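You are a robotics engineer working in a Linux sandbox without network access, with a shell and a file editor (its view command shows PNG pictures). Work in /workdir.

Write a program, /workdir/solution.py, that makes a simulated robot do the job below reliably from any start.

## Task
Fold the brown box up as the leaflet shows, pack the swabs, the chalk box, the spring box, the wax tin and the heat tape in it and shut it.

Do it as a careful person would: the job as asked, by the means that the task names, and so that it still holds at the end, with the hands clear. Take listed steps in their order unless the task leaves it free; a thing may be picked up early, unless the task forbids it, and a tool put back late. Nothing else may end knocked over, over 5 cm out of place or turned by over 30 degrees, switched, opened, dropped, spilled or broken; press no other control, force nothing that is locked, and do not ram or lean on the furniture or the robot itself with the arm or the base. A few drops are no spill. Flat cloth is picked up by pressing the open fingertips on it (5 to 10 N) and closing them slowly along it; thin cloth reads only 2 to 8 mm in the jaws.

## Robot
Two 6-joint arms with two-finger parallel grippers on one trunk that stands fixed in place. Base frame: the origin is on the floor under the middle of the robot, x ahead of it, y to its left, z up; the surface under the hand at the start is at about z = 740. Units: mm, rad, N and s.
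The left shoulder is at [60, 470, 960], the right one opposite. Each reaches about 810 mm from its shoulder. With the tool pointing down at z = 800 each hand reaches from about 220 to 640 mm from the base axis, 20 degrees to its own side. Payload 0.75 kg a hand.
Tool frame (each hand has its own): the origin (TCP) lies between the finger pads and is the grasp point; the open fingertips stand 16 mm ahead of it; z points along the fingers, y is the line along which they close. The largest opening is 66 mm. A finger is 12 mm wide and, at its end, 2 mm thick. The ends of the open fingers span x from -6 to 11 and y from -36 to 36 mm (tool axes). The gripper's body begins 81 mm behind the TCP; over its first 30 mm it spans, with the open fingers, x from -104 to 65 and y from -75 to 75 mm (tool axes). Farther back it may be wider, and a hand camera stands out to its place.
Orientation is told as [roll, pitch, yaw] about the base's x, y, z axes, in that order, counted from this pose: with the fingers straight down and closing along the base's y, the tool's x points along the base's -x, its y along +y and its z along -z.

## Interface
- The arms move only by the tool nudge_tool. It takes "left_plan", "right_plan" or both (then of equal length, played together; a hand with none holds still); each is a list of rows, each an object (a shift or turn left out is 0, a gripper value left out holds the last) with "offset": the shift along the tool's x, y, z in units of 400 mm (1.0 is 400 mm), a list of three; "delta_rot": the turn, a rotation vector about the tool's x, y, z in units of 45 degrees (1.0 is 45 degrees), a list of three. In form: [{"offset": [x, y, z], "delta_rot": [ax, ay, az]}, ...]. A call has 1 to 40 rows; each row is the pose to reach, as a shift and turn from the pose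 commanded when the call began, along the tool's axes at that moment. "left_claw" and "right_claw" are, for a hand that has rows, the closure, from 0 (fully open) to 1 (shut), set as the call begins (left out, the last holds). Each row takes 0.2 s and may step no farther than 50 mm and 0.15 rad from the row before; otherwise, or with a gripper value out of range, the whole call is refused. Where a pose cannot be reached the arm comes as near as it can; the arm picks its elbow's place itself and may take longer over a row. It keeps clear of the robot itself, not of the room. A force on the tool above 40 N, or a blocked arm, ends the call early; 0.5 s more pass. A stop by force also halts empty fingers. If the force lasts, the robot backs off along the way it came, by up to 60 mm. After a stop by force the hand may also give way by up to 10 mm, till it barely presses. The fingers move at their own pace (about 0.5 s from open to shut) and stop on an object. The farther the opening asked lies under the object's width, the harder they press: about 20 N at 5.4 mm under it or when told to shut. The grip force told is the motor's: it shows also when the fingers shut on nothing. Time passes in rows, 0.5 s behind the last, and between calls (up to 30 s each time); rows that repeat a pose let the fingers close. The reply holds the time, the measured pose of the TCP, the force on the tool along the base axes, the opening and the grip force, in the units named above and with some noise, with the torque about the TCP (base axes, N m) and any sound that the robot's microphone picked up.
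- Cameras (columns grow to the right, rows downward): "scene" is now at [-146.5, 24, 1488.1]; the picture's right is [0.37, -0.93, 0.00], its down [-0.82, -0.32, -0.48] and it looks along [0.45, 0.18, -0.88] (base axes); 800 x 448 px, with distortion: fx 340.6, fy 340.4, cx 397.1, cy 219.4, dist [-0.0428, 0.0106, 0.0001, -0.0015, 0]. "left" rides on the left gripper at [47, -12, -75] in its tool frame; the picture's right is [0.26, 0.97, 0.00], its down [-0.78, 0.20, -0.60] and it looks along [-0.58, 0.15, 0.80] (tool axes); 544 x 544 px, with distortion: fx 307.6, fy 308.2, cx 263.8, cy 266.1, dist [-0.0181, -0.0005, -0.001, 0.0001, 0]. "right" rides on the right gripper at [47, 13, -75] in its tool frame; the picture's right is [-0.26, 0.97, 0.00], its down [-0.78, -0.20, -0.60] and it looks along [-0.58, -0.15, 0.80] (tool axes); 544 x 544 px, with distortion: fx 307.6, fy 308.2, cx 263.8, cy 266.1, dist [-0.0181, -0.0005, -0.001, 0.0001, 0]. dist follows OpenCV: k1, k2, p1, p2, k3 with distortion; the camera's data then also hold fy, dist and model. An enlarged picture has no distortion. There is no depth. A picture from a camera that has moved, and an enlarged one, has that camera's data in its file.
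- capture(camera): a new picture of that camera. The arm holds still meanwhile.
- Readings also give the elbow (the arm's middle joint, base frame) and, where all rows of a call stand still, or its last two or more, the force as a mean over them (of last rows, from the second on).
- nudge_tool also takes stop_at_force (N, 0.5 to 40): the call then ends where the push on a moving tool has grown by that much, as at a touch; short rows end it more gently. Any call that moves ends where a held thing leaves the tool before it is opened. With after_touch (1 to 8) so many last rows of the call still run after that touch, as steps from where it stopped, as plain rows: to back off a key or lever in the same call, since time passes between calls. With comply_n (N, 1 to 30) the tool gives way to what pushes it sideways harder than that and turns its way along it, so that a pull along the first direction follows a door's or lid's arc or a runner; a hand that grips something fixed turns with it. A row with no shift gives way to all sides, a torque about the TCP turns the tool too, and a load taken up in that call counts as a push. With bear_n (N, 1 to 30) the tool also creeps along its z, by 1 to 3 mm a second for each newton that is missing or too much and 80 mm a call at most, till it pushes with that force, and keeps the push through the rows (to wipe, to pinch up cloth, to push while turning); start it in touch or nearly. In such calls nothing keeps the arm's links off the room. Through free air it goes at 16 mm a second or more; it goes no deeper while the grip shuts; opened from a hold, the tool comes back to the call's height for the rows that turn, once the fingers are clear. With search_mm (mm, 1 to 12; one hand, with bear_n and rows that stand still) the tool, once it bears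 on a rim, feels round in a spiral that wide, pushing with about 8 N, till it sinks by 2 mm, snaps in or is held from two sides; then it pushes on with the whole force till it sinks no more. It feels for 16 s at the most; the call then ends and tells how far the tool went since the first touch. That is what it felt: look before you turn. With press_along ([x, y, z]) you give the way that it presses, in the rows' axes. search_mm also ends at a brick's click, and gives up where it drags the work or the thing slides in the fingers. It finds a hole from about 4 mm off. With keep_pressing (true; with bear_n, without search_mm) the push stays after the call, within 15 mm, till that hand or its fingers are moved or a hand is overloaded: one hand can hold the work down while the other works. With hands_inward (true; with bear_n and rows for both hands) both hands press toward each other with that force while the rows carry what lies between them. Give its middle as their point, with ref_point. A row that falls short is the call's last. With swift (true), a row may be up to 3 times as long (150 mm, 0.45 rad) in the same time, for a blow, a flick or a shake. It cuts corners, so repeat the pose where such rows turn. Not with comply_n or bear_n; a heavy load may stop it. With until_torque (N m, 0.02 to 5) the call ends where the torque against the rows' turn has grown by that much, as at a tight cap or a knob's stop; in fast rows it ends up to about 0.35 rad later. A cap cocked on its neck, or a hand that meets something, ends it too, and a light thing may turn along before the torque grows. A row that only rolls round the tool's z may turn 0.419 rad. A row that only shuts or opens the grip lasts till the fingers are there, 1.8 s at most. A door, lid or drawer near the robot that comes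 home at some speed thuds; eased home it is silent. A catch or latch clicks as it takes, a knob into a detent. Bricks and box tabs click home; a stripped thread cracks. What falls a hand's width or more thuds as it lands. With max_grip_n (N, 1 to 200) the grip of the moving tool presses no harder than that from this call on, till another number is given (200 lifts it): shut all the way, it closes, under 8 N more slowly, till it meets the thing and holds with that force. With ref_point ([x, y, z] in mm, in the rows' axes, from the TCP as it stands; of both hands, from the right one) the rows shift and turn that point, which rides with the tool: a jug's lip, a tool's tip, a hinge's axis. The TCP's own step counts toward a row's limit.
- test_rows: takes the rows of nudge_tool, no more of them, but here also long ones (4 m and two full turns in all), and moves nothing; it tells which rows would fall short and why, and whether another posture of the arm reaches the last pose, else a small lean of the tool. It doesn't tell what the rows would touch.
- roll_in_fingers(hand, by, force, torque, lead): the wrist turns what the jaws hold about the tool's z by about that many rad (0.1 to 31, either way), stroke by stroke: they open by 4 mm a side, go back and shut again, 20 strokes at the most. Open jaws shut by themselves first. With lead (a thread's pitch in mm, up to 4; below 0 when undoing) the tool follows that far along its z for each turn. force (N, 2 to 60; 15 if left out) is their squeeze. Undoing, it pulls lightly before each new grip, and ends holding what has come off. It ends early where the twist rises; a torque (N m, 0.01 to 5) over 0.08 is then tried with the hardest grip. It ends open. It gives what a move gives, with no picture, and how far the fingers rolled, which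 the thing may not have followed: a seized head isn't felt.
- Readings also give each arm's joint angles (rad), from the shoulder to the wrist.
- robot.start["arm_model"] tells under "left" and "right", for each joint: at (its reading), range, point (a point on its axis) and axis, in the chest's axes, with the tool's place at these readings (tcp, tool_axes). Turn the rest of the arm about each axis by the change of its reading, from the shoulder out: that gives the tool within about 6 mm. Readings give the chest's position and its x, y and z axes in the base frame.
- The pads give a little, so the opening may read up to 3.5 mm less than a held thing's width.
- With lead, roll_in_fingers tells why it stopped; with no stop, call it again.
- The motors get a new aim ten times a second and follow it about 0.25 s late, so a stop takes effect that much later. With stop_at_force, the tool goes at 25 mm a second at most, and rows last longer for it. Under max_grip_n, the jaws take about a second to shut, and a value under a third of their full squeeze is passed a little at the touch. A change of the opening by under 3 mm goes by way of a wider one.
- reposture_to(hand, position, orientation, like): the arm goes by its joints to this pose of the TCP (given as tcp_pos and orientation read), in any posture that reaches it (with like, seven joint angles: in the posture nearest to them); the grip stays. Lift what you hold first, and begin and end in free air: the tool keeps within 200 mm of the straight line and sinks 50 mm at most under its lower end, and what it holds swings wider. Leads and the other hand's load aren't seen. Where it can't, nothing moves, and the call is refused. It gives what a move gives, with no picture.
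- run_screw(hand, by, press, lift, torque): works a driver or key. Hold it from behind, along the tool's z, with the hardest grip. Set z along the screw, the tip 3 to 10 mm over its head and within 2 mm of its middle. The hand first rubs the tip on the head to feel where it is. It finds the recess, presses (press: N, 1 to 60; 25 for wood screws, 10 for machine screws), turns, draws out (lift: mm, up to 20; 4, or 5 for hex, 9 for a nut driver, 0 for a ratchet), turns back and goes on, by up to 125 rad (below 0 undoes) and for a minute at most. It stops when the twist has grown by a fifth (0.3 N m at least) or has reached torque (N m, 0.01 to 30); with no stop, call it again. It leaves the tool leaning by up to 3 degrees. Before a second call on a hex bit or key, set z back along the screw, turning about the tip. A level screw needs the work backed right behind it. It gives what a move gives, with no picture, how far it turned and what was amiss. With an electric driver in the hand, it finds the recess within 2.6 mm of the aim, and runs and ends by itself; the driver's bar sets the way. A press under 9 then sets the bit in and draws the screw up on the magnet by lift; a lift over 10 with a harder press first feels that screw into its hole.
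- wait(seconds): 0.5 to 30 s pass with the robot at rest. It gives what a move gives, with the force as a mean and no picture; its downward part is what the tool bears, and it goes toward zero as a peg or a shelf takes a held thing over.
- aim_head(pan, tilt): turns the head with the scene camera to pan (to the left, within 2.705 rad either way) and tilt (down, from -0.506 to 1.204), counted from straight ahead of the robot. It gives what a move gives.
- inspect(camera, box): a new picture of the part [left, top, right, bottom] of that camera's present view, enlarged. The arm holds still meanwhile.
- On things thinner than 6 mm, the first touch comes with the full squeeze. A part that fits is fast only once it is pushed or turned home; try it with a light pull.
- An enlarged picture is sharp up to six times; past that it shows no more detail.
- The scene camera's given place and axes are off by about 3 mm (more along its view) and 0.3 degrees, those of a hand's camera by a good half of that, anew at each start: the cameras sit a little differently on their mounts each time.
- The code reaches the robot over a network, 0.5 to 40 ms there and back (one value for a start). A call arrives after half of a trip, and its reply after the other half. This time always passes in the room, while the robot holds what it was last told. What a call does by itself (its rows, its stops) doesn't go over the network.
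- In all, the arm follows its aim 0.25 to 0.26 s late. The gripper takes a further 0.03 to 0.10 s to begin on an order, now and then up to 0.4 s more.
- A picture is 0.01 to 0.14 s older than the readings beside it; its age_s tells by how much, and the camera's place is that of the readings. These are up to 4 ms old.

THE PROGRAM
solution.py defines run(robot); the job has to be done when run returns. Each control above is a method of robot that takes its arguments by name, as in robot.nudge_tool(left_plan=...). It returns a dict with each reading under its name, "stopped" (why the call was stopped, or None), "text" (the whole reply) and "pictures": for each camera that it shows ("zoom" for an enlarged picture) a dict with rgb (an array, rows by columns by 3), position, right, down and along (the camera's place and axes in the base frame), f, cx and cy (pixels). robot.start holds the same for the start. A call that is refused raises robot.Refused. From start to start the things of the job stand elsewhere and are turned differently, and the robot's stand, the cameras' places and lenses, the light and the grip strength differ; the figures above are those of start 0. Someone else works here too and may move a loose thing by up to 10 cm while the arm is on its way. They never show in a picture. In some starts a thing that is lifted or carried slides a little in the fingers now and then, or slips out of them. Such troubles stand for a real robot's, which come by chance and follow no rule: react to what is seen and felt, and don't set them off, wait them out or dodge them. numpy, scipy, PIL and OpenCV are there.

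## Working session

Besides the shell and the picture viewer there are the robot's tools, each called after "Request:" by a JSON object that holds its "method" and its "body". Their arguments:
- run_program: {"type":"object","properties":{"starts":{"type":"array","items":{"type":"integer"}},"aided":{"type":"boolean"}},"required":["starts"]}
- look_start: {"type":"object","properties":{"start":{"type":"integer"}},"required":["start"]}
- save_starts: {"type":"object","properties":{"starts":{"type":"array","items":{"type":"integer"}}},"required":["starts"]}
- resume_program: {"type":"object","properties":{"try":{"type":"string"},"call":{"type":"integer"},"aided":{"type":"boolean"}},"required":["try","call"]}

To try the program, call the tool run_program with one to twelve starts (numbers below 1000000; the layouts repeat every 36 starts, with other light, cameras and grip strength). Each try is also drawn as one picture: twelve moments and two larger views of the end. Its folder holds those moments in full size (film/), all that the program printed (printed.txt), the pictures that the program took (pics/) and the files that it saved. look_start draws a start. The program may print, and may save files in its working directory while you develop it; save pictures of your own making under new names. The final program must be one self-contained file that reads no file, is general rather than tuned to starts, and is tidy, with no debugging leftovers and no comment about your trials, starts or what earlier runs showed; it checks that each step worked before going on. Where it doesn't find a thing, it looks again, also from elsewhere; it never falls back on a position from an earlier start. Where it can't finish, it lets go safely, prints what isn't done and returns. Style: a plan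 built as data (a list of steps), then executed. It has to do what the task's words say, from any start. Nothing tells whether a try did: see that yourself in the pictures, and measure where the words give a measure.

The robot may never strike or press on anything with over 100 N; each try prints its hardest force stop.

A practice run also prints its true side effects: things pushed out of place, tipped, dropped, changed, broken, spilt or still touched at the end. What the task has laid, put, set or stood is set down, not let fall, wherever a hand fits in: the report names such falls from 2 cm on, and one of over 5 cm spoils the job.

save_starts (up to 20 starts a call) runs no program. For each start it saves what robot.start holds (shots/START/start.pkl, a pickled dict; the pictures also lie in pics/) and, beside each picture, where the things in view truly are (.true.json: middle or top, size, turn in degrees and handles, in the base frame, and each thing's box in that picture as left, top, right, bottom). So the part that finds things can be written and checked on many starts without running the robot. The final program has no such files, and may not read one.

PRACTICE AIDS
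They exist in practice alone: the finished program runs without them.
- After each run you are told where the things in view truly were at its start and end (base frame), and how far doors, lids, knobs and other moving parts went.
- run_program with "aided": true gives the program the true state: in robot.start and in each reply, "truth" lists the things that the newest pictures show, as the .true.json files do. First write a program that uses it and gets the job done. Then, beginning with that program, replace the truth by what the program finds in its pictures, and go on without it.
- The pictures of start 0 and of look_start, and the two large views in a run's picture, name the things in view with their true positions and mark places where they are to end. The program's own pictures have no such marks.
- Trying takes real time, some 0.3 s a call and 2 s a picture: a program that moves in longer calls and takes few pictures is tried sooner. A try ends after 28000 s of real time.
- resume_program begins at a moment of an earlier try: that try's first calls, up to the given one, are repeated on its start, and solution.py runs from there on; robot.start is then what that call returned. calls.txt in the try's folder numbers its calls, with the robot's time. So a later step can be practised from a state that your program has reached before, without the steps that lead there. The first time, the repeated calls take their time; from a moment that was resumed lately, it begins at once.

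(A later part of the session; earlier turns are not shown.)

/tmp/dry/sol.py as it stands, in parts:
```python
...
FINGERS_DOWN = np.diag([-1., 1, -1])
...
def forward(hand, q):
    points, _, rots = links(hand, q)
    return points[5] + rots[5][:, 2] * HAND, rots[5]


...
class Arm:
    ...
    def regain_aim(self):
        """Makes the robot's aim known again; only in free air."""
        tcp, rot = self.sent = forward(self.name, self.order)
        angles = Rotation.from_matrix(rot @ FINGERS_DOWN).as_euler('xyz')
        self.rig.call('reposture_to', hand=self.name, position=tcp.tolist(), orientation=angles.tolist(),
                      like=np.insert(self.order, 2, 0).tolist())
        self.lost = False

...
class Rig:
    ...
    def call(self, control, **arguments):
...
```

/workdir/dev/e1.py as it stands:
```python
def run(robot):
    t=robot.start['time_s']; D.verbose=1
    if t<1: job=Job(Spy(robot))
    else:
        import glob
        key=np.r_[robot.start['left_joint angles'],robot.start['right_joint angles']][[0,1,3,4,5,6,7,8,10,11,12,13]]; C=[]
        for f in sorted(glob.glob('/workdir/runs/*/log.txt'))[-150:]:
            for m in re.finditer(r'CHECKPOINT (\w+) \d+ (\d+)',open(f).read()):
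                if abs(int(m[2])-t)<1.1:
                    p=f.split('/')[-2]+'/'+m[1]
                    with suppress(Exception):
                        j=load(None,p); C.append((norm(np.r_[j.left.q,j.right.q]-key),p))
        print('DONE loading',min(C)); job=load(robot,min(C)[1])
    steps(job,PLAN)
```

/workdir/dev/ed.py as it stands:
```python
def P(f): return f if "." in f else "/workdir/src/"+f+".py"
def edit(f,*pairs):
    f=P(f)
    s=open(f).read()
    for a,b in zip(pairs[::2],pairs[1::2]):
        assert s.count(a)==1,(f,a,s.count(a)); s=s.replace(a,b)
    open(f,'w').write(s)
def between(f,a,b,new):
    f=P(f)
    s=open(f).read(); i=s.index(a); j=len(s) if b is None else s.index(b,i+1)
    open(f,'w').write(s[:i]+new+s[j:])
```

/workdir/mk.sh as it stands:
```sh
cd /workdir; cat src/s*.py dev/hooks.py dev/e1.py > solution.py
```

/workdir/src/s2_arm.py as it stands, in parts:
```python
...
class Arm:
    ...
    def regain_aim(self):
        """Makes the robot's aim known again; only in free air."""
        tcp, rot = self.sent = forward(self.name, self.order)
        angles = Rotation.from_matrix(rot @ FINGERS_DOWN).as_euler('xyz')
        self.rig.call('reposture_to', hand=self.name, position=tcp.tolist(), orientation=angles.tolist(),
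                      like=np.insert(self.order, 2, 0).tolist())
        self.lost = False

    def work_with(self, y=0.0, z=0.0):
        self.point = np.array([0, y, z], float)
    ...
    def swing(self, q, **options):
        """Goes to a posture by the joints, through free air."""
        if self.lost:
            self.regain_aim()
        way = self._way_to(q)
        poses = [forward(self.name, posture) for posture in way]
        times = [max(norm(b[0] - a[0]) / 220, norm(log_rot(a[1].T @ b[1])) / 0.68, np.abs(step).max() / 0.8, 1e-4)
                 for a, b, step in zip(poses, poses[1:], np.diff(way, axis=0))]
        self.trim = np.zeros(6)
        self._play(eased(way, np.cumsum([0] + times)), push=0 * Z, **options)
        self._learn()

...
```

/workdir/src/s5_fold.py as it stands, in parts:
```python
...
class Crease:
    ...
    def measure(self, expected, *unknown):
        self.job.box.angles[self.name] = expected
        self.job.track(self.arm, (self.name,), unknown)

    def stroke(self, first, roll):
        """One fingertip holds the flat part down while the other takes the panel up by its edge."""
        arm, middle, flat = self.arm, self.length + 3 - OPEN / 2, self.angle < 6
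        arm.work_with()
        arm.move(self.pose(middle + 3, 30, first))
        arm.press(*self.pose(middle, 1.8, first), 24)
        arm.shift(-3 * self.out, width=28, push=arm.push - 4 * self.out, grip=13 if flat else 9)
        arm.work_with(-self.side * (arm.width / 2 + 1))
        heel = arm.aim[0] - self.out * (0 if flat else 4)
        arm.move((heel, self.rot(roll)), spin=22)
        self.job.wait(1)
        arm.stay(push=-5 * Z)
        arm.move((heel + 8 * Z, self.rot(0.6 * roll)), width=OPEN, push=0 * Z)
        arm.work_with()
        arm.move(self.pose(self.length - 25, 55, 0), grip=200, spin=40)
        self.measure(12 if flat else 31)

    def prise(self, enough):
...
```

Request:
{"method": "run_program", "body": {"starts": [110,1033,1005,27,112,1011], "aided": true}}

```text
start 110: the program ran to its end; ended at 966 s after 559 calls; force stops 1, the hardest at 40 N; side effects: none; picture: runs/095_start110/film.png
truly, at the start (base frame, mm): brown box middle [438.0, -260.0, 741.0], turned -175.0 degrees; swabs middle [284.0, 151.0, 750.0], turned 89.0 degrees; brown box inside top [438.0, -262.0, 743.0], turned -175.0 degrees; chalk box middle [489.0, 22.0, 749.0], turned 142.0 degrees; spring box middle [616.0, -49.0, 750.0], turned 164.0 degrees; wax tin middle [305.0, 2.0, 750.0], turned -72.0 degrees; heat tape middle [393.0, 1.0, 749.0], turned 23.0 degrees; brown box right side middle [308.0, -271.0, 741.0], turned to 0.0 degrees (shut 90.0, open 0.0); brown box right front ear middle [297.0, -149.0, 741.0], turned to -0.0 degrees (shut 90.0, open 0.0); brown box front wall middle [427.0, -140.0, 741.0], turned to -0.0 degrees (shut 90.0, open 0.0); brown box wall top middle [425.0, -112.0, 741.0], turned to -0.0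 degrees (shut 90.0, open 0.0); brown box inner wall middle [422.0, -86.0, 741.0], turned to 0.0 degrees (shut 90.0, open 0.0); brown box right back ear middle [318.0, -391.0, 741.0], turned to 0.0 degrees (shut 90.0, open 0.0); brown box back wall middle [448.0, -380.0, 741.0], turned to -0.0 degrees (shut 90.0, open 0.0); brown box left side middle [568.0, -248.0, 741.0], turned to 0.0 degrees (shut 90.0, open 0.0); brown box left front ear middle [557.0, -126.0, 741.0], turned to -0.0 degrees (shut 90.0, open 0.0)
truly, at the end (base frame, mm): brown box middle [383.0, -29.0, 741.0], turned 179.0 degrees; brown box inside top [383.0, -31.0, 743.0], turned 179.0 degrees; cross bar middle [352.0, 505.0, 749.0], turned 1.0 degrees; baby sleeve middle [371.0, 573.0, 746.0], turned -91.0 degrees; spacer block middle [525.0, 508.0, 751.0], turned -3.0 degrees
truly, parts that move: brown box right side turns from 90 (shut) to 0 (open) degrees: 0 at the start, 0 to 157 on the way, 90 at the end; brown box right front ear turns from 90 (shut) to 0 (open) degrees: -0 at the start, -60.7 to 155.1 on the way, 89.6 at the end; brown box front wall turns from 90 (shut) to 0 (open) degrees: -0 at the start, -2.5 to 90.6 on the way, 89.4 at the end; brown box wall top turns from 90 (shut) to 0 (open) degrees: -0 at the start, -0.2 to 97.9 on the way, 92.8 at the end; brown box inner wall turns from 90 (shut) to 0 (open) degrees: 0 at the start, 0 to 109.5 on the way, 86.4 at the end; brown box right back ear turns from 90 (shut) to 0 (open) degrees: 0 at the start, -61.1 to 154.3 on the way, 90 at the end; brown box back wall turns from 90 (shut) to 0 (open) degrees: -0 at the start, -1.1 to 25 on the way, 24.7 at the end; brown box left side turns from 90 (shut) to 0 (open) degrees: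 0 at the start, 0 to 150.7 on the way, 89.9 at the end
Could not fold up the near side: a move ended early: stopped in row 2 (right hand): the force on the tool passed its limit at 40 N (the readings are f
DONE B383,-29,741,-1 t0

start 1033: the program ran to its end; ended at 920 s after 514 calls; force stops 0; side effects: none; picture: runs/095_start1033/film.png
truly, at the start (base frame, mm): brown box middle [408.0, -288.0, 741.0], turned -178.0 degrees; swabs middle [425.0, 77.0, 750.0], turned 2.0 degrees; brown box inside top [408.0, -290.0, 743.0], turned -178.0 degrees; chalk box middle [390.0, -14.0, 749.0], turned -116.0 degrees; spring box middle [571.0, -22.0, 750.0], turned -47.0 degrees; wax tin middle [551.0, 147.0, 750.0], turned 54.0 degrees; heat tape middle [380.0, 161.0, 749.0], turned 28.0 degrees; brown box front wall middle [404.0, -167.0, 741.0], turned to -0.0 degrees (shut 90.0, open 0.0); brown box left side middle [538.0, -284.0, 741.0], turned to 0.0 degrees (shut 90.0, open 0.0); brown box wall top middle [403.0, -140.0, 741.0], turned to -0.0 degrees (shut 90.0, open 0.0); brown box back wall middle [411.0, -409.0, 741.0], turned to -0.0 degrees (shut 90.0, open 0.0); brown box right side middle [277.0, -292.0, 741.0], turned to 0.0 degrees (shut 90.0, open 0.0); brown box left front ear middle [535.0, -162.0, 741.0], turned to -0.0 degrees (shut 90.0, open 0.0); brown box inner wall middle [403.0, -113.0, 741.0], turned to 0.0 degrees (shut 90.0, open 0.0); brown box left back ear middle [542.0, -404.0, 741.0], turned to 0.0 degrees (shut 90.0, open 0.0); brown box right front ear middle [274.0, -170.0, 741.0], turned to -0.0 degrees (shut 90.0, open 0.0)
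truly, at the end (base frame, mm): brown box middle [385.0, -31.0, 741.0], turned -179.0 degrees; brown box inside top [385.0, -33.0, 743.0], turned -179.0 degrees; cross bar middle [352.0, 555.0, 749.0], turned 1.0 degrees; baby sleeve middle [371.0, 623.0, 746.0], turned -91.0 degrees; spacer block middle [525.0, 558.0, 751.0], turned -3.0 degrees; brown box back wall middle [386.0, -128.0, 766.0], turned to 90.5 degrees (shut 90.0, open 0.0)
truly, parts that move: brown box front wall turns from 90 (shut) to 0 (open) degrees: -0 at the start, -5.4 to 90.6 on the way, 89.4 at the end; brown box left side turns from 90 (shut) to 0 (open) degrees: 0 at the start, 0 to 150.8 on the way, 90 at the end; brown box wall top turns from 90 (shut) to 0 (open) degrees: -0 at the start, -0.2 to 97.9 on the way, 91.5 at the end; brown box back wall turns from 90 (shut) to 0 (open) degrees: -0 at the start, -1 to 90.5 on the way, 90.5 at the end; brown box right side turns from 90 (shut) to 0 (open) degrees: 0 at the start, 0 to 151.2 on the way, 89.4 at the end; brown box left front ear turns from 90 (shut) to 0 (open) degrees: -0 at the start, -36.1 to 149 on the way, 89.6 at the end; brown box inner wall turns from 90 (shut) to 0 (open) degrees: 0 at the start, 0 to 109.3 on the way, 87.7 at the end; brown box left back ear turns from 90 (shut) to 0 (open) degrees: 0 at the start, -36.6 to 152.5 on the way, 90 at the end
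DONE B385,-31,741,1 t0 BW=90

start 1005: the program ran to its end; ended at 958 s after 551 calls; force stops 1, the hardest at 40 N; side effects: none; picture: runs/095_start1005/film.png
truly, at the start (base frame, mm): brown box middle [350.0, -278.0, 741.0], turned 179.0 degrees; swabs middle [410.0, 120.0, 750.0], turned 141.0 degrees; brown box inside top [350.0, -280.0, 743.0], turned 179.0 degrees; chalk box middle [523.0, 146.0, 749.0], turned -57.0 degrees; spring box middle [485.0, -4.0, 750.0], turned -177.0 degrees; wax tin middle [325.0, -12.0, 750.0], turned 101.0 degrees; heat tape middle [280.0, 134.0, 749.0], turned -117.0 degrees; brown box left side middle [481.0, -279.0, 741.0], turned to 0.0 degrees (shut 90.0, open 0.0); brown box left back ear middle [479.0, -399.0, 741.0], turned to 0.0 degrees (shut 90.0, open 0.0); brown box left front ear middle [482.0, -157.0, 741.0], turned to -0.0 degrees (shut 90.0, open 0.0); brown box back wall middle [349.0, -399.0, 741.0], turned to -0.0 degrees (shut 90.0, open 0.0); brown box front wall middle [351.0, -157.0, 741.0], turned to -0.0 degrees (shut 90.0, open 0.0); brown box wall top middle [352.0, -130.0, 741.0], turned to -0.0 degrees (shut 90.0, open 0.0); brown box inner wall middle [352.0, -103.0, 741.0], turned to 0.0 degrees (shut 90.0, open 0.0); brown box right side middle [219.0, -277.0, 741.0], turned to 0.0 degrees (shut 90.0, open 0.0); box leaflet middle [739.0, -364.0, 873.0], turned -97.0 degrees
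truly, at the end (base frame, mm): brown box middle [372.0, -33.0, 741.0], turned -180.0 degrees; brown box inside top [372.0, -34.0, 743.0], turned -180.0 degrees; cross bar middle [352.0, 505.0, 749.0], turned 1.0 degrees; baby sleeve middle [371.0, 573.0, 746.0], turned -91.0 degrees; spacer block middle [525.0, 508.0, 751.0], turned -3.0 degrees; box leaflet middle [739.0, -364.0, 873.0], turned -97.0 degrees
truly, parts that move: brown box left side turns from 90 (shut) to 0 (open) degrees: 0 at the start, 0 to 149.8 on the way, 89.4 at the end; brown box left back ear turns from 90 (shut) to 0 (open) degrees: 0 at the start, -33 to 151.1 on the way, 89.9 at the end; brown box left front ear turns from 90 (shut) to 0 (open) degrees: -0 at the start, -32.5 to 148.2 on the way, 89.6 at the end; brown box back wall turns from 90 (shut) to 0 (open) degrees: -0 at the start, -1 to 24.6 on the way, 24.1 at the end; brown box front wall turns from 90 (shut) to 0 (open) degrees: -0 at the start, -4.6 to 90.5 on the way, 89.4 at the end; brown box wall top turns from 90 (shut) to 0 (open) degrees: -0 at the start, -0.2 to 98 on the way, 90.9 at the end; brown box inner wall turns from 90 (shut) to 0 (open) degrees: 0 at the start, 0 to 109.6 on the way, 88.3 at the end; brown box right side turns from 90 (shut) to 0 (open) degrees: 0 at the start, 0 to 158.3 on the way, 90.5 at the end
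Could not fold up the near side: a move ended early: stopped in row 1 (right hand): the force on the tool passed its limit at 40 N (the readings are f
DONE B372,-33,741,0 t0

start 27: the program ran to its end; ended at 931 s after 520 calls; force stops 0; side effects: none; picture: runs/095_start27/film.png
truly, at the start (base frame, mm): brown box middle [380.0, -340.0, 741.0], turned 172.0 degrees; swabs middle [564.0, 81.0, 750.0], turned 94.0 degrees; brown box inside top [380.0, -341.0, 743.0], turned 172.0 degrees; chalk box middle [489.0, -85.0, 749.0], turned -87.0 degrees; spring box middle [326.0, 101.0, 750.0], turned 171.0 degrees; wax tin middle [336.0, 14.0, 750.0], turned -29.0 degrees; heat tape middle [475.0, 4.0, 749.0], turned 161.0 degrees; brown box front wall middle [397.0, -220.0, 741.0], turned to -0.0 degrees (shut 90.0, open 0.0); brown box wall top middle [401.0, -193.0, 741.0], turned to -0.0 degrees (shut 90.0, open 0.0); brown box inner wall middle [405.0, -167.0, 741.0], turned to 0.0 degrees (shut 90.0, open 0.0); brown box right front ear middle [269.0, -200.0, 741.0], turned to -0.0 degrees (shut 90.0, open 0.0); brown box right side middle [251.0, -321.0, 741.0], turned to 0.0 degrees (shut 90.0, open 0.0); brown box left front ear middle [527.0, -237.0, 741.0], turned to -0.0 degrees (shut 90.0, open 0.0); brown box left side middle [509.0, -359.0, 741.0], turned to 0.0 degrees (shut 90.0, open 0.0); brown box back wall middle [363.0, -459.0, 741.0], turned to -0.0 degrees (shut 90.0, open 0.0); brown box right back ear middle [234.0, -440.0, 741.0], turned to 0.0 degrees (shut 90.0, open 0.0)
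truly, at the end (base frame, mm): brown box middle [386.0, -29.0, 741.0], turned -180.0 degrees; brown box inside top [386.0, -31.0, 743.0], turned -180.0 degrees; cross bar middle [352.0, 505.0, 749.0], turned 1.0 degrees; baby sleeve middle [371.0, 573.0, 746.0], turned -91.0 degrees; spacer block middle [525.0, 508.0, 751.0], turned -3.0 degrees; box leaflet middle [730.0, -373.0, 873.0], turned -106.0 degrees
truly, parts that move: brown box front wall turns from 90 (shut) to 0 (open) degrees: -0 at the start, -1 to 90.6 on the way, 89.4 at the end; brown box wall top turns from 90 (shut) to 0 (open) degrees: -0 at the start, -0.2 to 97.9 on the way, 89.8 at the end; brown box inner wall turns from 90 (shut) to 0 (open) degrees: 0 at the start, 0 to 109 on the way, 89.3 at the end; brown box right front ear turns from 90 (shut) to 0 (open) degrees: -0 at the start, -37.4 to 155.2 on the way, 89.6 at the end; brown box right side turns from 90 (shut) to 0 (open) degrees: 0 at the start, 0 to 150.7 on the way, 89.4 at the end; brown box left front ear turns from 90 (shut) to 0 (open) degrees: -0 at the start, -34.4 to 151.4 on the way, 89.6 at the end; brown box left side turns from 90 (shut) to 0 (open) degrees: 0 at the start, 0 to 150.4 on the way, 89.4 at the end; brown box back wall turns from 90 (shut) to 0 (open) degrees: -0 at the start, -0.9 to 29.7 on the way, 29.5 at the end
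DONE B386,-29,741,0 t0

start 112: the program ran to its end; ended at 841 s after 464 calls; force stops 0; side effects: none; picture: runs/095_start112/film.png
truly, at the start (base frame, mm): brown box middle [424.0, -106.0, 741.0], turned 162.0 degrees; swabs middle [457.0, 245.0, 750.0], turned 59.0 degrees; brown box inside top [423.0, -108.0, 743.0], turned 162.0 degrees; chalk box middle [617.0, 123.0, 749.0], turned -96.0 degrees; spring box middle [348.0, 215.0, 750.0], turned -102.0 degrees; wax tin middle [503.0, 141.0, 750.0], turned 86.0 degrees; heat tape middle [318.0, 137.0, 749.0], turned 179.0 degrees; brown box right side middle [299.0, -66.0, 741.0], turned to 0.0 degrees (shut 90.0, open 0.0); brown box right front ear middle [338.0, 51.0, 741.0], turned to -0.0 degrees (shut 90.0, open 0.0); brown box right back ear middle [262.0, -180.0, 741.0], turned to 0.0 degrees (shut 90.0, open 0.0); brown box front wall middle [461.0, 9.0, 741.0], turned to -0.0 degrees (shut 90.0, open 0.0); brown box back wall middle [386.0, -221.0, 741.0], turned to -0.0 degrees (shut 90.0, open 0.0); brown box wall top middle [470.0, 35.0, 741.0], turned to -0.0 degrees (shut 90.0, open 0.0); brown box inner wall middle [478.0, 60.0, 741.0], turned to 0.0 degrees (shut 90.0, open 0.0); brown box left side middle [548.0, -147.0, 741.0], turned to 0.0 degrees (shut 90.0, open 0.0); brown box right lid wing middle [234.0, -296.0, 741.0], turned to 0.0 degrees (shut 90.0, open 0.0)
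truly, at the end (base frame, mm): brown box middle [382.0, -41.0, 741.0], turned -180.0 degrees; brown box inside top [382.0, -43.0, 743.0], turned -180.0 degrees; cross bar middle [402.0, 655.0, 749.0], turned 1.0 degrees; baby sleeve middle [421.0, 723.0, 746.0], turned -91.0 degrees; spacer block middle [575.0, 658.0, 751.0], turned -3.0 degrees; brown box back wall middle [383.0, -137.0, 766.0], turned to 90.4 degrees (shut 90.0, open 0.0)
truly, parts that move: brown box right side turns from 90 (shut) to 0 (open) degrees: 0 at the start, 0 to 152 on the way, 89.4 at the end; brown box right front ear turns from 90 (shut) to 0 (open) degrees: -0 at the start, -42.2 to 154.7 on the way, 89.6 at the end; brown box right back ear turns from 90 (shut) to 0 (open) degrees: 0 at the start, -42.7 to 154.8 on the way, 89.9 at the end; brown box front wall turns from 90 (shut) to 0 (open) degrees: -0 at the start, -2.6 to 90.6 on the way, 89.4 at the end; brown box back wall turns from 90 (shut) to 0 (open) degrees: -0 at the start, -1.3 to 90.4 on the way, 90.4 at the end; brown box wall top turns from 90 (shut) to 0 (open) degrees: -0 at the start, -0.2 to 97.9 on the way, 89.4 at the end; brown box inner wall turns from 90 (shut) to 0 (open) degrees: 0 at the start, 0 to 109.8 on the way, 89.7 at the end; brown box left side turns from 90 (shut) to 0 (open) degrees: 0 at the start, 0 to 150.1 on the way, 89.4 at the end
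DONE B382,-41,741,0 t0 BW=90

start 1011: the program ran to its end; ended at 850 s after 472 calls; force stops 0; side effects: none; picture: runs/095_start1011/film.png
truly, at the start (base frame, mm): brown box middle [448.0, -107.0, 741.0], turned 146.0 degrees; swabs middle [503.0, 284.0, 750.0], turned 86.0 degrees; brown box inside top [447.0, -108.0, 743.0], turned 146.0 degrees; chalk box middle [270.0, 243.0, 749.0], turned -83.0 degrees; spring box middle [357.0, 202.0, 750.0], turned 147.0 degrees; wax tin middle [466.0, 148.0, 750.0], turned -44.0 degrees; heat tape middle [602.0, 136.0, 749.0], turned 83.0 degrees; brown box right side middle [340.0, -33.0, 741.0], turned to 0.0 degrees (shut 90.0, open 0.0); brown box right back ear middle [272.0, -132.0, 741.0], turned to 0.0 degrees (shut 90.0, open 0.0); brown box right front ear middle [410.0, 68.0, 741.0], turned to -0.0 degrees (shut 90.0, open 0.0); brown box back wall middle [380.0, -207.0, 741.0], turned to -0.0 degrees (shut 90.0, open 0.0); brown box front wall middle [516.0, -7.0, 741.0], turned to -0.0 degrees (shut 90.0, open 0.0); brown box wall top middle [532.0, 15.0, 741.0], turned to -0.0 degrees (shut 90.0, open 0.0); brown box inner wall middle [547.0, 37.0, 741.0], turned to 0.0 degrees (shut 90.0, open 0.0); brown box right lid wing middle [213.0, -236.0, 741.0], turned to 0.0 degrees (shut 90.0, open 0.0); brown box left side middle [556.0, -181.0, 741.0], turned to 0.0 degrees (shut 90.0, open 0.0)
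truly, at the end (base frame, mm): brown box middle [390.0, -27.0, 741.0], turned -180.0 degrees; brown box inside top [390.0, -29.0, 743.0], turned -180.0 degrees; cross bar middle [352.0, 655.0, 749.0], turned 1.0 degrees; spacer block middle [525.0, 658.0, 751.0], turned -3.0 degrees; baby sleeve middle [371.0, 723.0, 746.0], turned -91.0 degrees
truly, parts that move: brown box right side turns from 90 (shut) to 0 (open) degrees: 0 at the start, 0 to 153.4 on the way, 89.4 at the end; brown box right back ear turns from 90 (shut) to 0 (open) degrees: 0 at the start, -49 to 155.1 on the way, 90 at the end; brown box right front ear turns from 90 (shut) to 0 (open) degrees: -0 at the start, -48.6 to 154 on the way, 89.6 at the end; brown box back wall turns from 90 (shut) to 0 (open) degrees: -0 at the start, -1.2 to 30.1 on the way, 29.9 at the end; brown box front wall turns from 90 (shut) to 0 (open) degrees: -0 at the start, -3.7 to 90.5 on the way, 89.4 at the end; brown box wall top turns from 90 (shut) to 0 (open) degrees: -0 at the start, -0.2 to 97.7 on the way, 90.7 at the end; brown box inner wall turns from 90 (shut) to 0 (open) degrees: 0 at the start, 0 to 109.4 on the way, 88.4 at the end; brown box right lid wing turns from 90 (shut) to 0 (open) degrees: 0 at the start, 0 to 107.9 on the way, 87.8 at the end
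DONE B390,-27,741,0 t0
```

```bash
cd /workdir; cat dev/ctx.sh; for r in 095_start110 095_start1005; do grep -B12 -A1 "^!!" runs/$r/log.txt | cut -c1-170; echo; done; echo; grep -h "stroke+" runs/09[05]*/log.txt | head -3 | cut -c1-200
```

```text
# ctx.sh run pattern before after [nth]
sed -E 's/\[ +/[/g; s/ +\]/]/g; s/  +/ /g; s/,74[12],/,/; s/ t0//' /workdir/runs/$1/log.txt | grep -v "park+" | grep -m${5:-1} -B$3 -A$4 "$2" | tail -$(($3+$4+1)) | cut -c1-${W:-135}
101 156 stroke+5 r e [-0.2 -0.1  2.2] z3.0 w 66.0 F [11  6 25] B405,-219,741,6 t0 
102 158 stroke+6 r e [1.4 0.3 0.4] z3.4 w 61.5 F [19  8 21] B405,-219,741,6 t0 
103 162 stroke+9 r e [-10.9  -1.5  -5.6] z-1.4 w 27.9 F [-2  0 26] B403,-219,741,6 t0 fS=10
105 164 stroke+11 r e [-4.6 -1.4 -3. ] z1.2 w 27.9 F [-5 -2  1] B405,-219,741,6 t0 
106 166 stroke+12 r e [-0.3 -0.1  0.4] z12.5 w 65.7 F [-10  -6   3] B399,-219,741,6 t0 
107 167 stroke+14 r e [-1.2 -0.2  0.9] z55.9 w 65.7 F [-14  -7   2] B399,-219,741,6 t0 
109 167 track [ 400.7 -218.5    5.9] fs=9/10 [482   9] [83.  27.5] | B399,-219,741,6 t0 
110 169 stroke+4 r e [1.3 0.7 2.1] z32.1 w 65.7 F [1 0 4] B399,-219,741,6 t0 
111 171 stroke+5 r e [1.3 0.6 0.4] z6.2 w 65.7 F [-1 -1  4] B399,-219,741,6 t0 
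112 172 stroke+5 r e [ 0.3 -0.1  2.4] z3.2 w 65.4 F [-4 -2 24] B399,-219,741,6 t0 
113 174 stroke+6 r e [ 0.6  0.2 -0.1] z3.1 w 60.6 F [19  6 20] B399,-219,741,6 t0 
114 178 stroke+9 r e [-1.6  0.1 -2.9] z1.4 w 51.6 F [12  4 16] B397,-220,741,6 t0 fS=67
!! 116 stopped in row 2 (right hand): the held thing left the tool; the commanded pose is now the []
118 183 stroke+11 r e [-7.3 -3.1 -8.4] z-4.0 w 30.0 F [-3 -2  1] B386,-222,741,6 t0 fS=34
--
141 224 stroke+5 r e [ 0.6 -0.4  1.3] z2.1 w 65.7 F [ 1  1 27] B413,-220,741,0 t0 
142 225 stroke+6 r e [-1.6 -0.   0.2] z2.3 w 62.4 F [-9 -2 20] B412,-220,741,0 t0 
143 227 stroke+9 r e [-0.5 -0.3  0.2] z3.3 w 60.0 F [-10  -3  24] B412,-220,741,0 t0 nS=32
145 230 stroke+11 r e [-2.1 -1.3  0.2] z3.4 w 39.9 F [-7 -5  2] B415,-220,741,0 t0 nS=12
146 232 stroke+12 r e [1.6 0.6 1.1] z12.3 w 66.0 F [ 9  6 -6] B419,-220,742,0 t0 
147 234 stroke+14 r e [0.8 0.8 0.8] z55.8 w 66.0 F [ 8  6 -4] B419,-220,742,0 t0 
149 234 track [ 418.9 -215.4   -0.2] ns=11/12 [422   2] [145.    1.8] | B419,-220,742,0 t0 
150 236 stroke+4 r e [0.3 1.1 0.6] z30.6 w 66.0 F [1 1 5] B419,-220,742,0 t0 
151 237 stroke+5 r e [1.1 0.2 0.1] z5.9 w 66.0 F [-2 -3  5] B419,-220,742,0 t0 
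152 239 stroke+5 r e [-0.3 -1.2  1.4] z2.2 w 65.7 F [-2 -1 28] B419,-220,741,0 t0 
153 240 stroke+6 r e [-0.8 -0.1  0. ] z2.2 w 60.3 F [-7 -3 21] B418,-220,741,0 t0 
154 243 stroke+9 r e [-1.8 -0.2 -1.8] z1.4 w 50.7 F [-13  -5  21] B418,-220,741,0 t0 nS=70
!! 156 stopped in row 2 (right hand): the held thing left the tool; the commanded pose is now the []
158 248 stroke+11 r e [-1.9 -2.5 -4.1] z-0.8 w 27.9 F [ 3  2 -1] B428,-220,741,-1 t0 nS=36
159 249 stroke+12 r e [-3.3 -3.1 -1.5] z9.7 w 65.7 F [ 9  5 -6] B432,-219,741,-1 t0 
160 251 stroke+14 r e [-3.6 -2.  -3. ] z52.0 w 65.7 F [ 7  7 -5] B432,-219,741,-1 t0 
162 251 track [ 433.  -216.1   -0.8] ns=35/36 [393   7] [129.    4.1] | B432,-219,741,-1 t0 
163 254 grip+10 r e [-6.9 -4.9 -1.9] z1.1 w 47.1 F [-9 -7 12] B432,-219,741,-1 t0 
164 255 grip+10 r e [-6.2 -4.9 -2. ] z1.0 w 47.7 F [-13 -10  17] B432,-219,741,-1 t0 
!! 165 stopped in row 2 (right hand): the force on the tool passed its limit at 40 N (the reading []
165 256 grip+10 r e [0. 0. 0.] z1.2 w 46.8 F [ 0  0 -1] B432,-219,741,-1 t0 
--
181 279 pin+12 r e [-0.   0.   0.1] z4.0 w 65.7 F [ 5  4 18] B432,-219,741,-1 t0 
182 281 slide_blank+8 r e [-2.3 -0.9  0.2] z4.2 w 65.7 F [11  3  1] B406,-216,741,0 t0 
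183 282 lift_off+1 r e [-1.6  1.6  0.2] z80.2 w 65.7 F [ 0  0 -7] B405,-215,741,0 t0 
185 282 track [ 406.9 -213.5    0.1]  [398   6] [79.   1.1] | B405,-215,741,0 t0 
186 286 hover+3 r e [0.  0.1 0.7] z80.7 w 65.7 F [ 7  7 -3] B405,-215,741,0 t0 
188 286 track [ 405.2 -211.6    0.1]  [388   6] [141.    1.1] | B405,-215,741,0 t0 
189 288 stroke+4 r e [-0.5 -0.8 -0.4] z29.6 w 65.7 F [2 2 5] B405,-215,741,0 t0 
190 290 stroke+5 r e [-2.1 -1.9 -0.6] z5.2 w 65.7 F [-4 -4  5] B405,-215,741,0 t0 
191 291 stroke+5 r e [ 0.5  0.2 -0. ] z5.8 w 65.7 F [-5 -6  2] B405,-215,741,0 t0 
192 292 stroke+5 r e [ 0.4 -0.5  1.3] z2.1 w 65.4 F [-3 -3 28] B405,-215,741,0 t0 
193 294 stroke+6 r e [ 3.2 -0.   0.2] z2.3 w 51.0 F [-5 -3 19] B404,-215,741,0 t0 
194 297 stroke+9 r e [ 4.3 -0.7 -6.6] z-3.7 w 25.5 F [-8 -2 11] B404,-215,741,0 t0 nS=105
!! 196 stopped in row 2 (right hand): the held thing left the tool; the commanded pose is now the []
198 301 stroke+11 r e [ 1.5 -0.8 -4.9] z-1.9 w 28.8 F [ 2  0 -1] B412,-216,741,0 t0 nS=90
--
350 594 roll_front+10 l e [-3.5 -1.3  4.9] z14.9 w 13.2 F [  7 -16   0] o18 B383,-39,741,4 t0 WT=70 IW=105
351 596 roll_front+10 l e [-3.4  1.1 -1.6] z14.4 w 8.1 F [-11  14   3] o18 B383,-39,741,4 t0 IW=110
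352 597 roll_front+14 l e [-2.8  0.6  3.2] z14.2 w 8.1 F [-9 12 17] o17 B384,-40,741,4 t0 
CHECKPOINT c13 352 597 B384,-40,741,4 t0 nS=90 FW=90 WT=71 IW=109 nF=90 fF=90 nB=90 fB=89
353 599 lift_off+1 r e [-1.9 -1.7 -8.4] z91.6 w 36.0 F [ 0  0 -7] o19 B384,-41,741,4 t0 fS=90
354 605 seat_tabs+15 r e [ 0.2 -0.3  0.5] z100.5 w 0.0 F [1 1 4] o18 B384,-41,741,4 t0 
355 606 hover+3 r e [-1.3 -2.1 -1.4] z70.6 w 0.0 F [ -3 -10   2] o17 B384,-42,741,4 t0 
357 606 track [386.3 -38.1   3.7]  [283   7] [76 74] | B384,-42,741,4 t0 
358 608 seat_tabs+17 r e [-0.6 -1.4 -2.2] z59.8 w 0.0 F [ -4 -12   2] o17 B384,-42,741,4 t0 
359 610 seat_tabs+18 r e [-1.2 -0.7 -2. ] z56.0 w 0.0 F [ -4 -12   2] o18 B384,-42,741,4 t0 
360 611 seat_tabs+18 r e [ 0.4 -0.3 -1.2] z56.8 w 0.0 F [-3 -8  2] o16 B384,-42,741,4 t0 
361 612 seat_tabs+18 r e [ 0.1 -0.9  2.1] z55.1 w 0.0 F [ 1  2 21] o14 B384,-42,741,4 t0 WT=73 IW=107
!! 362 None ['heard: click, click']
362 613 seat_tabs+19 l e [-1.4 -1.9  0.8] z11.8 w 9.0 F [ 0 -1 10] o21 B384,-42,741,4 t0 WT=87 IW=94

104 164 stroke+9 r e [-0.1 -0.3 -0.1] z4.4 w 59.8 F [12  4 23] B397,-218,741,0 t0 fS=32
106 167 stroke+11 r e [-2.3 -0.4 -1.5] z3.0 w 28.5 F [1 1 1] B396,-218,741,-1 t0 fS=12
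107 169 stroke+12 r e [-0.2  0.1  0.8] z13.3 w 65.7 F [-10  -5   3] B391,-219,741,0 t0 
108 170 stroke+14 r e [ 0.6 -0.2  0.6] z55.6 w 65.7 F [-12  -5   2] B391,-219,741,0 t0 
110 170 track [ 398.2 -213.5    0.3] fs=12/12 [545   7] [196   3] | B391,-219,741,0 t0 
111 172 stroke+4 r e [ 0.2 -0.7  0.2] z30.2 w 65.7 F [1 1 4] B391,-219,741,0 t0 
112 174 stroke+5 r e [-1.   2.2  1.6] z7.4 w 65.7 F [1 0 4] B391,-219,741,0 t0 
113 175 stroke+5 r e [-2.8  1.3 -2.4] z3.4 w 65.4 F [-12  -5   6] B391,-219,741,0 t0 
114 176 stroke+5 r e [-2.3  1.6 -2.3] z3.5 w 65.1 F [-15  -7   6] B391,-219,741,0 t0 
115 177 stroke+5 r e [-1.2  1.2  2.6] z3.4 w 65.7 F [ 4  2 28] B391,-219,741,0 t0 
116 179 stroke+6 r e [ 0.6 -0.2  0.3] z3.7 w 61.1 F [ 4 -1 24] B391,-219,741,0 t0 
117 183 stroke+9 r e [-1.5  0.  -2.7] z1.8 w 50.8 F [10  2 20] B390,-219,741,0 t0 fS=73
!! 119 stopped in row 2 (right hand): the held thing left the tool; the commanded pose is now the []
121 188 stroke+11 r e [-1.  -0.3 -3. ] z1.5 w 38.1 F [-1  0 10] B377,-220,741,0 t0 fS=61
--
148 236 stroke+11 r e [-1.4  0.1  0.2] z3.6 w 37.5 F [-4 -2  2] B408,-221,741,0 t0 nS=12
149 237 stroke+12 r e [0.3 1.6 2. ] z13.5 w 66.0 F [ 7  5 -5] B411,-221,742,-1 t0 
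150 239 stroke+14 r e [1.  1.  1.3] z56.3 w 66.0 F [ 7  6 -6] B411,-221,742,-1 t0 
152 239 track [ 416.8 -215.4   -0. ] ns=11/12 [429   4] [148   3] | B411,-221,742,-1 t0 
153 241 stroke+4 r e [-0.1  1.7  0.8] z30.8 w 66.0 F [0 1 3] B411,-221,742,-1 t0 
154 242 stroke+5 r e [ 2.  -0.3  1.2] z7.0 w 66.0 F [-2 -2  4] B411,-221,742,-1 t0 
155 243 stroke+5 r e [ 2.   0.8 -0.5] z5.3 w 66.0 F [0 0 4] B411,-221,742,-1 t0 
156 244 stroke+5 r e [ 1.1  1.1 -0.1] z5.7 w 66.0 F [ 2  2 -8] B411,-221,742,-1 t0 
157 246 stroke+5 r e [0.4 0.8 1.7] z2.5 w 65.7 F [ 0  1 30] B411,-221,741,-1 t0 
158 247 stroke+5 r e [-0.2 -0.1  0. ] z2.5 w 65.7 F [-2 -1 22] B411,-221,741,-1 t0 
159 248 stroke+6 r e [-1.3  0.   0.3] z2.8 w 61.1 F [-8 -2 24] B411,-221,741,-1 t0 
160 251 stroke+9 r e [-2.2  0.5 -2.3] z1.3 w 50.8 F [-13  -3  20] B411,-221,741,-1 t0 nS=72
!! 162 stopped in row 2 (right hand): the held thing left the tool; the commanded pose is now the []
164 255 stroke+11 r e [-3.7 -2.7 -4.1] z-0.5 w 27.6 F [3 1 0] B422,-222,741,-1 t0 nS=36
165 257 stroke+12 r e [-4.4 -2.7 -2.9] z8.7 w 65.7 F [ 8  5 -6] B427,-222,742,-1 t0 
166 259 stroke+14 r e [-4.4 -2.3 -3.1] z51.9 w 65.7 F [ 7  5 -5] B427,-222,742,-1 t0 
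168 259 track [ 433.5 -215.4   -0.8] ns=35/36 [388   8] [128   6] | B427,-222,742,-1 t0 
169 262 grip+10 r e [-8.7 -4.  -1.6] z1.4 w 47.1 F [-10  -8  18] B427,-222,742,-1 t0 
170 262 grip+10 r e [-8.3 -3.8 -1.6] z1.4 w 47.7 F [-18 -13  26] B427,-222,742,-1 t0 
!! 171 stopped in row 1 (right hand): the force on the tool passed its limit at 40 N (the reading []
171 263 grip+12 r e [0. 0. 0.] z6.4 w 42.5 F [ 5  4 -4] B425,-220,741,-2 t0 
--
351 608 roll_front+7 l e [-3.  -1.6  4.9] z14.9 w 22.6 F [-14  18  10] o18 B381,-40,741,2 t0 FW=89 IW=62
352 610 roll_front+10 l e [-2.1 -1.3  5.9] z15.9 w 13.0 F [  7 -18   0] o20 B382,-41,741,2 t0 WT=70 IW=105
353 612 roll_front+10 l e [-1.8 -0.1 -0.6] z15.4 w 9.6 F [-13  16   2] o19 B382,-41,741,2 t0 IW=108
354 614 roll_front+14 l e [-1.4  0.1  4.3] z15.3 w 8.1 F [-7 10 15] o17 B382,-41,741,2 t0 
CHECKPOINT c13 354 614 B382,-41,741,2 t0 nS=91 FW=90 WT=71 IW=110 nF=90 fF=90 nB=89 fB=89
355 616 lift_off+1 r e [-0.7 -0.7 -8.1] z91.9 w 36.0 F [ 1  1 -7] o18 B382,-42,741,2 t0 fS=89
356 622 seat_tabs+15 r e [-0.6  2.1 -0.2] z99.8 w 0.0 F [1 1 3] o16 B382,-42,741,2 t0 
357 624 hover+3 r e [-0.8  0.9  0. ] z72.0 w 0.0 F [ -4 -10   2] o17 B382,-42,741,2 t0 
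359 624 track [388.4 -39.6   2.2]  [278   8] [85 19] | B382,-42,741,2 t0 
360 626 seat_tabs+17 r e [-0.1  0.2  0.7] z62.7 w 0.0 F [ -3 -11   2] o16 B382,-43,741,2 t0 
361 627 seat_tabs+18 r e [-0.5  0.   0.1] z58.1 w 0.0 F [ -4 -12   3] o15 B382,-43,741,2 t0 
362 628 seat_tabs+18 r e [-0.1 -0.7  1.4] z54.4 w 0.0 F [ 0  2 20] o15 B382,-43,742,2 t0 WT=73 IW=108
!! 363 None ['heard: click, click']
363 629 seat_tabs+19 l e [-0.4 -1.7  2.2] z13.2 w 9.0 F [ 1 -1 10] o21 B382,-43,741,1 t0 WT=87 IW=94


131 220 stroke+4 r e [0.5 1.5 0.9] z30.9 w 65.6 F [-10  -4   4] B401,-218,741,-2 t0 
132 222 stroke+5 r e [-1.   1.6 -1.4] z4.4 w 65.6 F [-4 -2  3] B401,-218,741,-2 t0 
133 223 stroke+5 r e [-0.9  1.1 -1.7] z4.1 w 65.6 F [13  7 -6] B401,-218,741,-2 t0 
```

```bash
cd /workdir/dev && cat > e23.py <<'E'
from ed import *
edit('s2_arm','''        """Makes the robot's aim known again; only in free air."""
        tcp, rot = self.sent = forward(self.name, self.order)
        angles = Rotation.from_matrix(rot @ FINGERS_DOWN).as_euler('xyz')
        self.rig.call('reposture_to', hand=self.name, position=tcp.tolist(), orientation=angles.tolist(),
                      like=np.insert(self.order, 2, 0).tolist())
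        self.lost = False
''','''        """Makes the robot's aim known again; only in free air."""
        if self.lost:
            tcp, rot = forward(self.name, self.order)
            angles = Rotation.from_matrix(rot @ FINGERS_DOWN).as_euler('xyz')
            self.rig.call('reposture_to', hand=self.name, position=tcp.tolist(), orientation=angles.tolist(),
                          like=np.insert(self.order, 2, 0).tolist())
            self.sent, self.lost = (tcp, rot), False
''','''        if self.lost:
            self.regain_aim()
''','''        self.regain_aim()
''')
edit('s5_fold','''grip=200, spin=40)
        self.measure(12''','''grip=200, spin=40)
        arm.regain_aim()
        self.measure(12''')
E
python e23.py; cd ..; sed -i 's/steps(job,PLAN)/steps(job,PLAN[:5])/' dev/e1.py; sh mk.sh; sed -i 's/steps(job,PLAN\[:5\])/steps(job,PLAN)/' dev/e1.py; grep -h -A1 "left the tool" runs/09[05]*/log.txt | grep -v "^!!\|^--" | awk '{print $3}' | sort | uniq -c;  grep -h "grip+10" runs/09[05]*/log.txt | sed -E 's/\[ +/[/g; s/  +/ /g' | cut -d' ' -f6-15 | paste - - - | head -24
```

```text
     19 stroke+11
[-0.8 -2.8 -1.8] z1.2 w 46.5 F [5 2 9]	[-0.8 -2.8 -1.8] z1.2 w 46.5 F [-8 -5 8]	[-0.9 -2.6 -1.7] z1.3 w 46.8 F [-13 -7 7]
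[-7.8 -3.1 -1.4] z1.6 w 53.0 F [-4 -4 5]	[-6.8 -2.9 -1.3] z1.7 w 53.7 F [-11 -8 14]	[1.6 1.4 -1.4] z1.6 w 53.1 F [-6 -4 7]
[-1. 0.1 -0.6] z2.4 w 48.9 F [1 0 4]	[1.9 0.9 -1.9] z1.1 w 48.1 F [-4 -4 6]	[3.5 2.8 -0.7] z2.3 w 47.8 F [1 0 -4]
[2.2 1.8 -1.1] z1.9 w 47.8 F [4 2 -5]	[0.6 -1.5 -2.6] z0.4 w 47.5 F [2 0 4]	[-0.7 -0.7 -2.8] z0.2 w 47.5 F [13 4 -6]
[-0.7 0.4 0.4] z3.4 w 47.5 F [5 2 -7]	[-8.2 -0.3 -2.9] z0.1 w 48.1 F [-5 -6 6]	[-2.4 0.8 -0.4] z2.6 w 48.0 F [0 0 -8]
[0.3 -0.3 0.2] z3.2 w 48.0 F [-2 -1 -7]	[3.1 -3. -1.1] z1.9 w 46.8 F [3 1 7]	[0.4 2.1 -0.9] z2.1 w 47.1 F [13 6 -6]
[-0. 2. -1.1] z1.9 w 47.1 F [16 8 -6]	[-7. -1.8 -1.8] z1.2 w 47.6 F [-8 -6 16]	[-6.5 -1.6 -1.8] z1.2 w 48.1 F [-13 -8 20]
[-6.1 -1.5 -1.7] z1.3 w 48.9 F [-16 -8 25]	[-1.1 0.2 -0.6] z2.4 w 47.2 F [3 0 4]	[-7.7 -2.3 -2.2] z0.8 w 52.3 F [-9 -6 12]
[-7. -2.2 -2.2] z0.8 w 53.4 F [-12 -8 17]	[2.4 0.3 -0.3] z2.7 w 51.9 F [-1 -1 -5]	[-0.8 -0.8 -1.2] z1.8 w 45.5 F [3 0 6]
[-1. -0.4 -1.1] z1.9 w 45.6 F [10 4 -5]	[-0.3 -0. -1.3] z1.7 w 45.6 F [18 8 -6]	[4.8 -1. -1.8] z1.2 w 48.4 F [-8 -6 13]
[5.4 0.1 -1.6] z1.4 w 48.0 F [2 1 -1]	[5.6 -1. -1.6] z1.4 w 48.0 F [1 1 -6]	[0.1 -0.3 -0.5] z2.5 w 45.0 F [7 2 14]
[-8.7 -4. -1.6] z1.4 w 47.1 F [-10 -8 18]	[-8.3 -3.8 -1.6] z1.4 w 47.7 F [-18 -13 26]	[-1.7 -0.4 -0.3] z2.7 w 36.9 F [-4 -4 5]
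[1. 0.6 -0.7] z2.3 w 36.9 F [-2 -2 6]	[-0.7 0. -0.2] z2.8 w 46.9 F [2 0 4]	[1.4 -1. -2.4] z0.6 w 46.9 F [-8 -7 10]
[2.9 1. -1.6] z1.4 w 46.6 F [0 -1 -3]	[2.3 -1.6 -2.2] z0.8 w 46.6 F [5 7 -7]	[1.3 0.3 -1. ] z2.0 w 46.5 F [6 3
[1. 0.3 -0.8] z2.2 w 47.1 F [15 7 -3]	[0.1 0.1 -0. ] z3.0 w 46.9 F [-4 -4	[0.4 -1.2 -0.6] z2.4 w 46.8 F [3 1 7]
[-6.9 -4.9 -1.9] z1.1 w 47.1 F [-9 -7 12]	[-6.2 -4.9 -2. ] z1.0 w 47.7 F [-13 -10	[0. 0. 0.] z1.2 w 46.8 F [0 0 -1]
[-3.1 -0.1 -2. ] z1.0 w 34.2 F [-8 -7	[0.2 0.6 -1.1] z1.9 w 33.9 F [-1 -2 -6]	[-0.6 6.3 -1.7] z1.3 w 45.1 F [2 1 3]
[-2.8 6.3 -1.8] z1.2 w 45.1 F [18 8 -6]	[-2.1 4.3 -1. ] z2.0 w 45.1 F [17 7	[-1.6 -0.8 -2.9] z0.1 w 47.5 F [-8 -6 12]
[-0.8 -1.7 -2.9] z0.1 w 47.0 F [-2 -2 -5]	[-0.3 -1. -2.5] z0.5 w 47.0 F [0 -2 -7]	[-1. -0. -0.7] z2.3 w 49.1 F [-1 -1 3]
[-1.4 -0.8 -0.8] z2.2 w 51.1 F [-4 -4 5]	[-0.3 -0.6 -1. ] z2.0 w 51.1 F [-5 -5	
```

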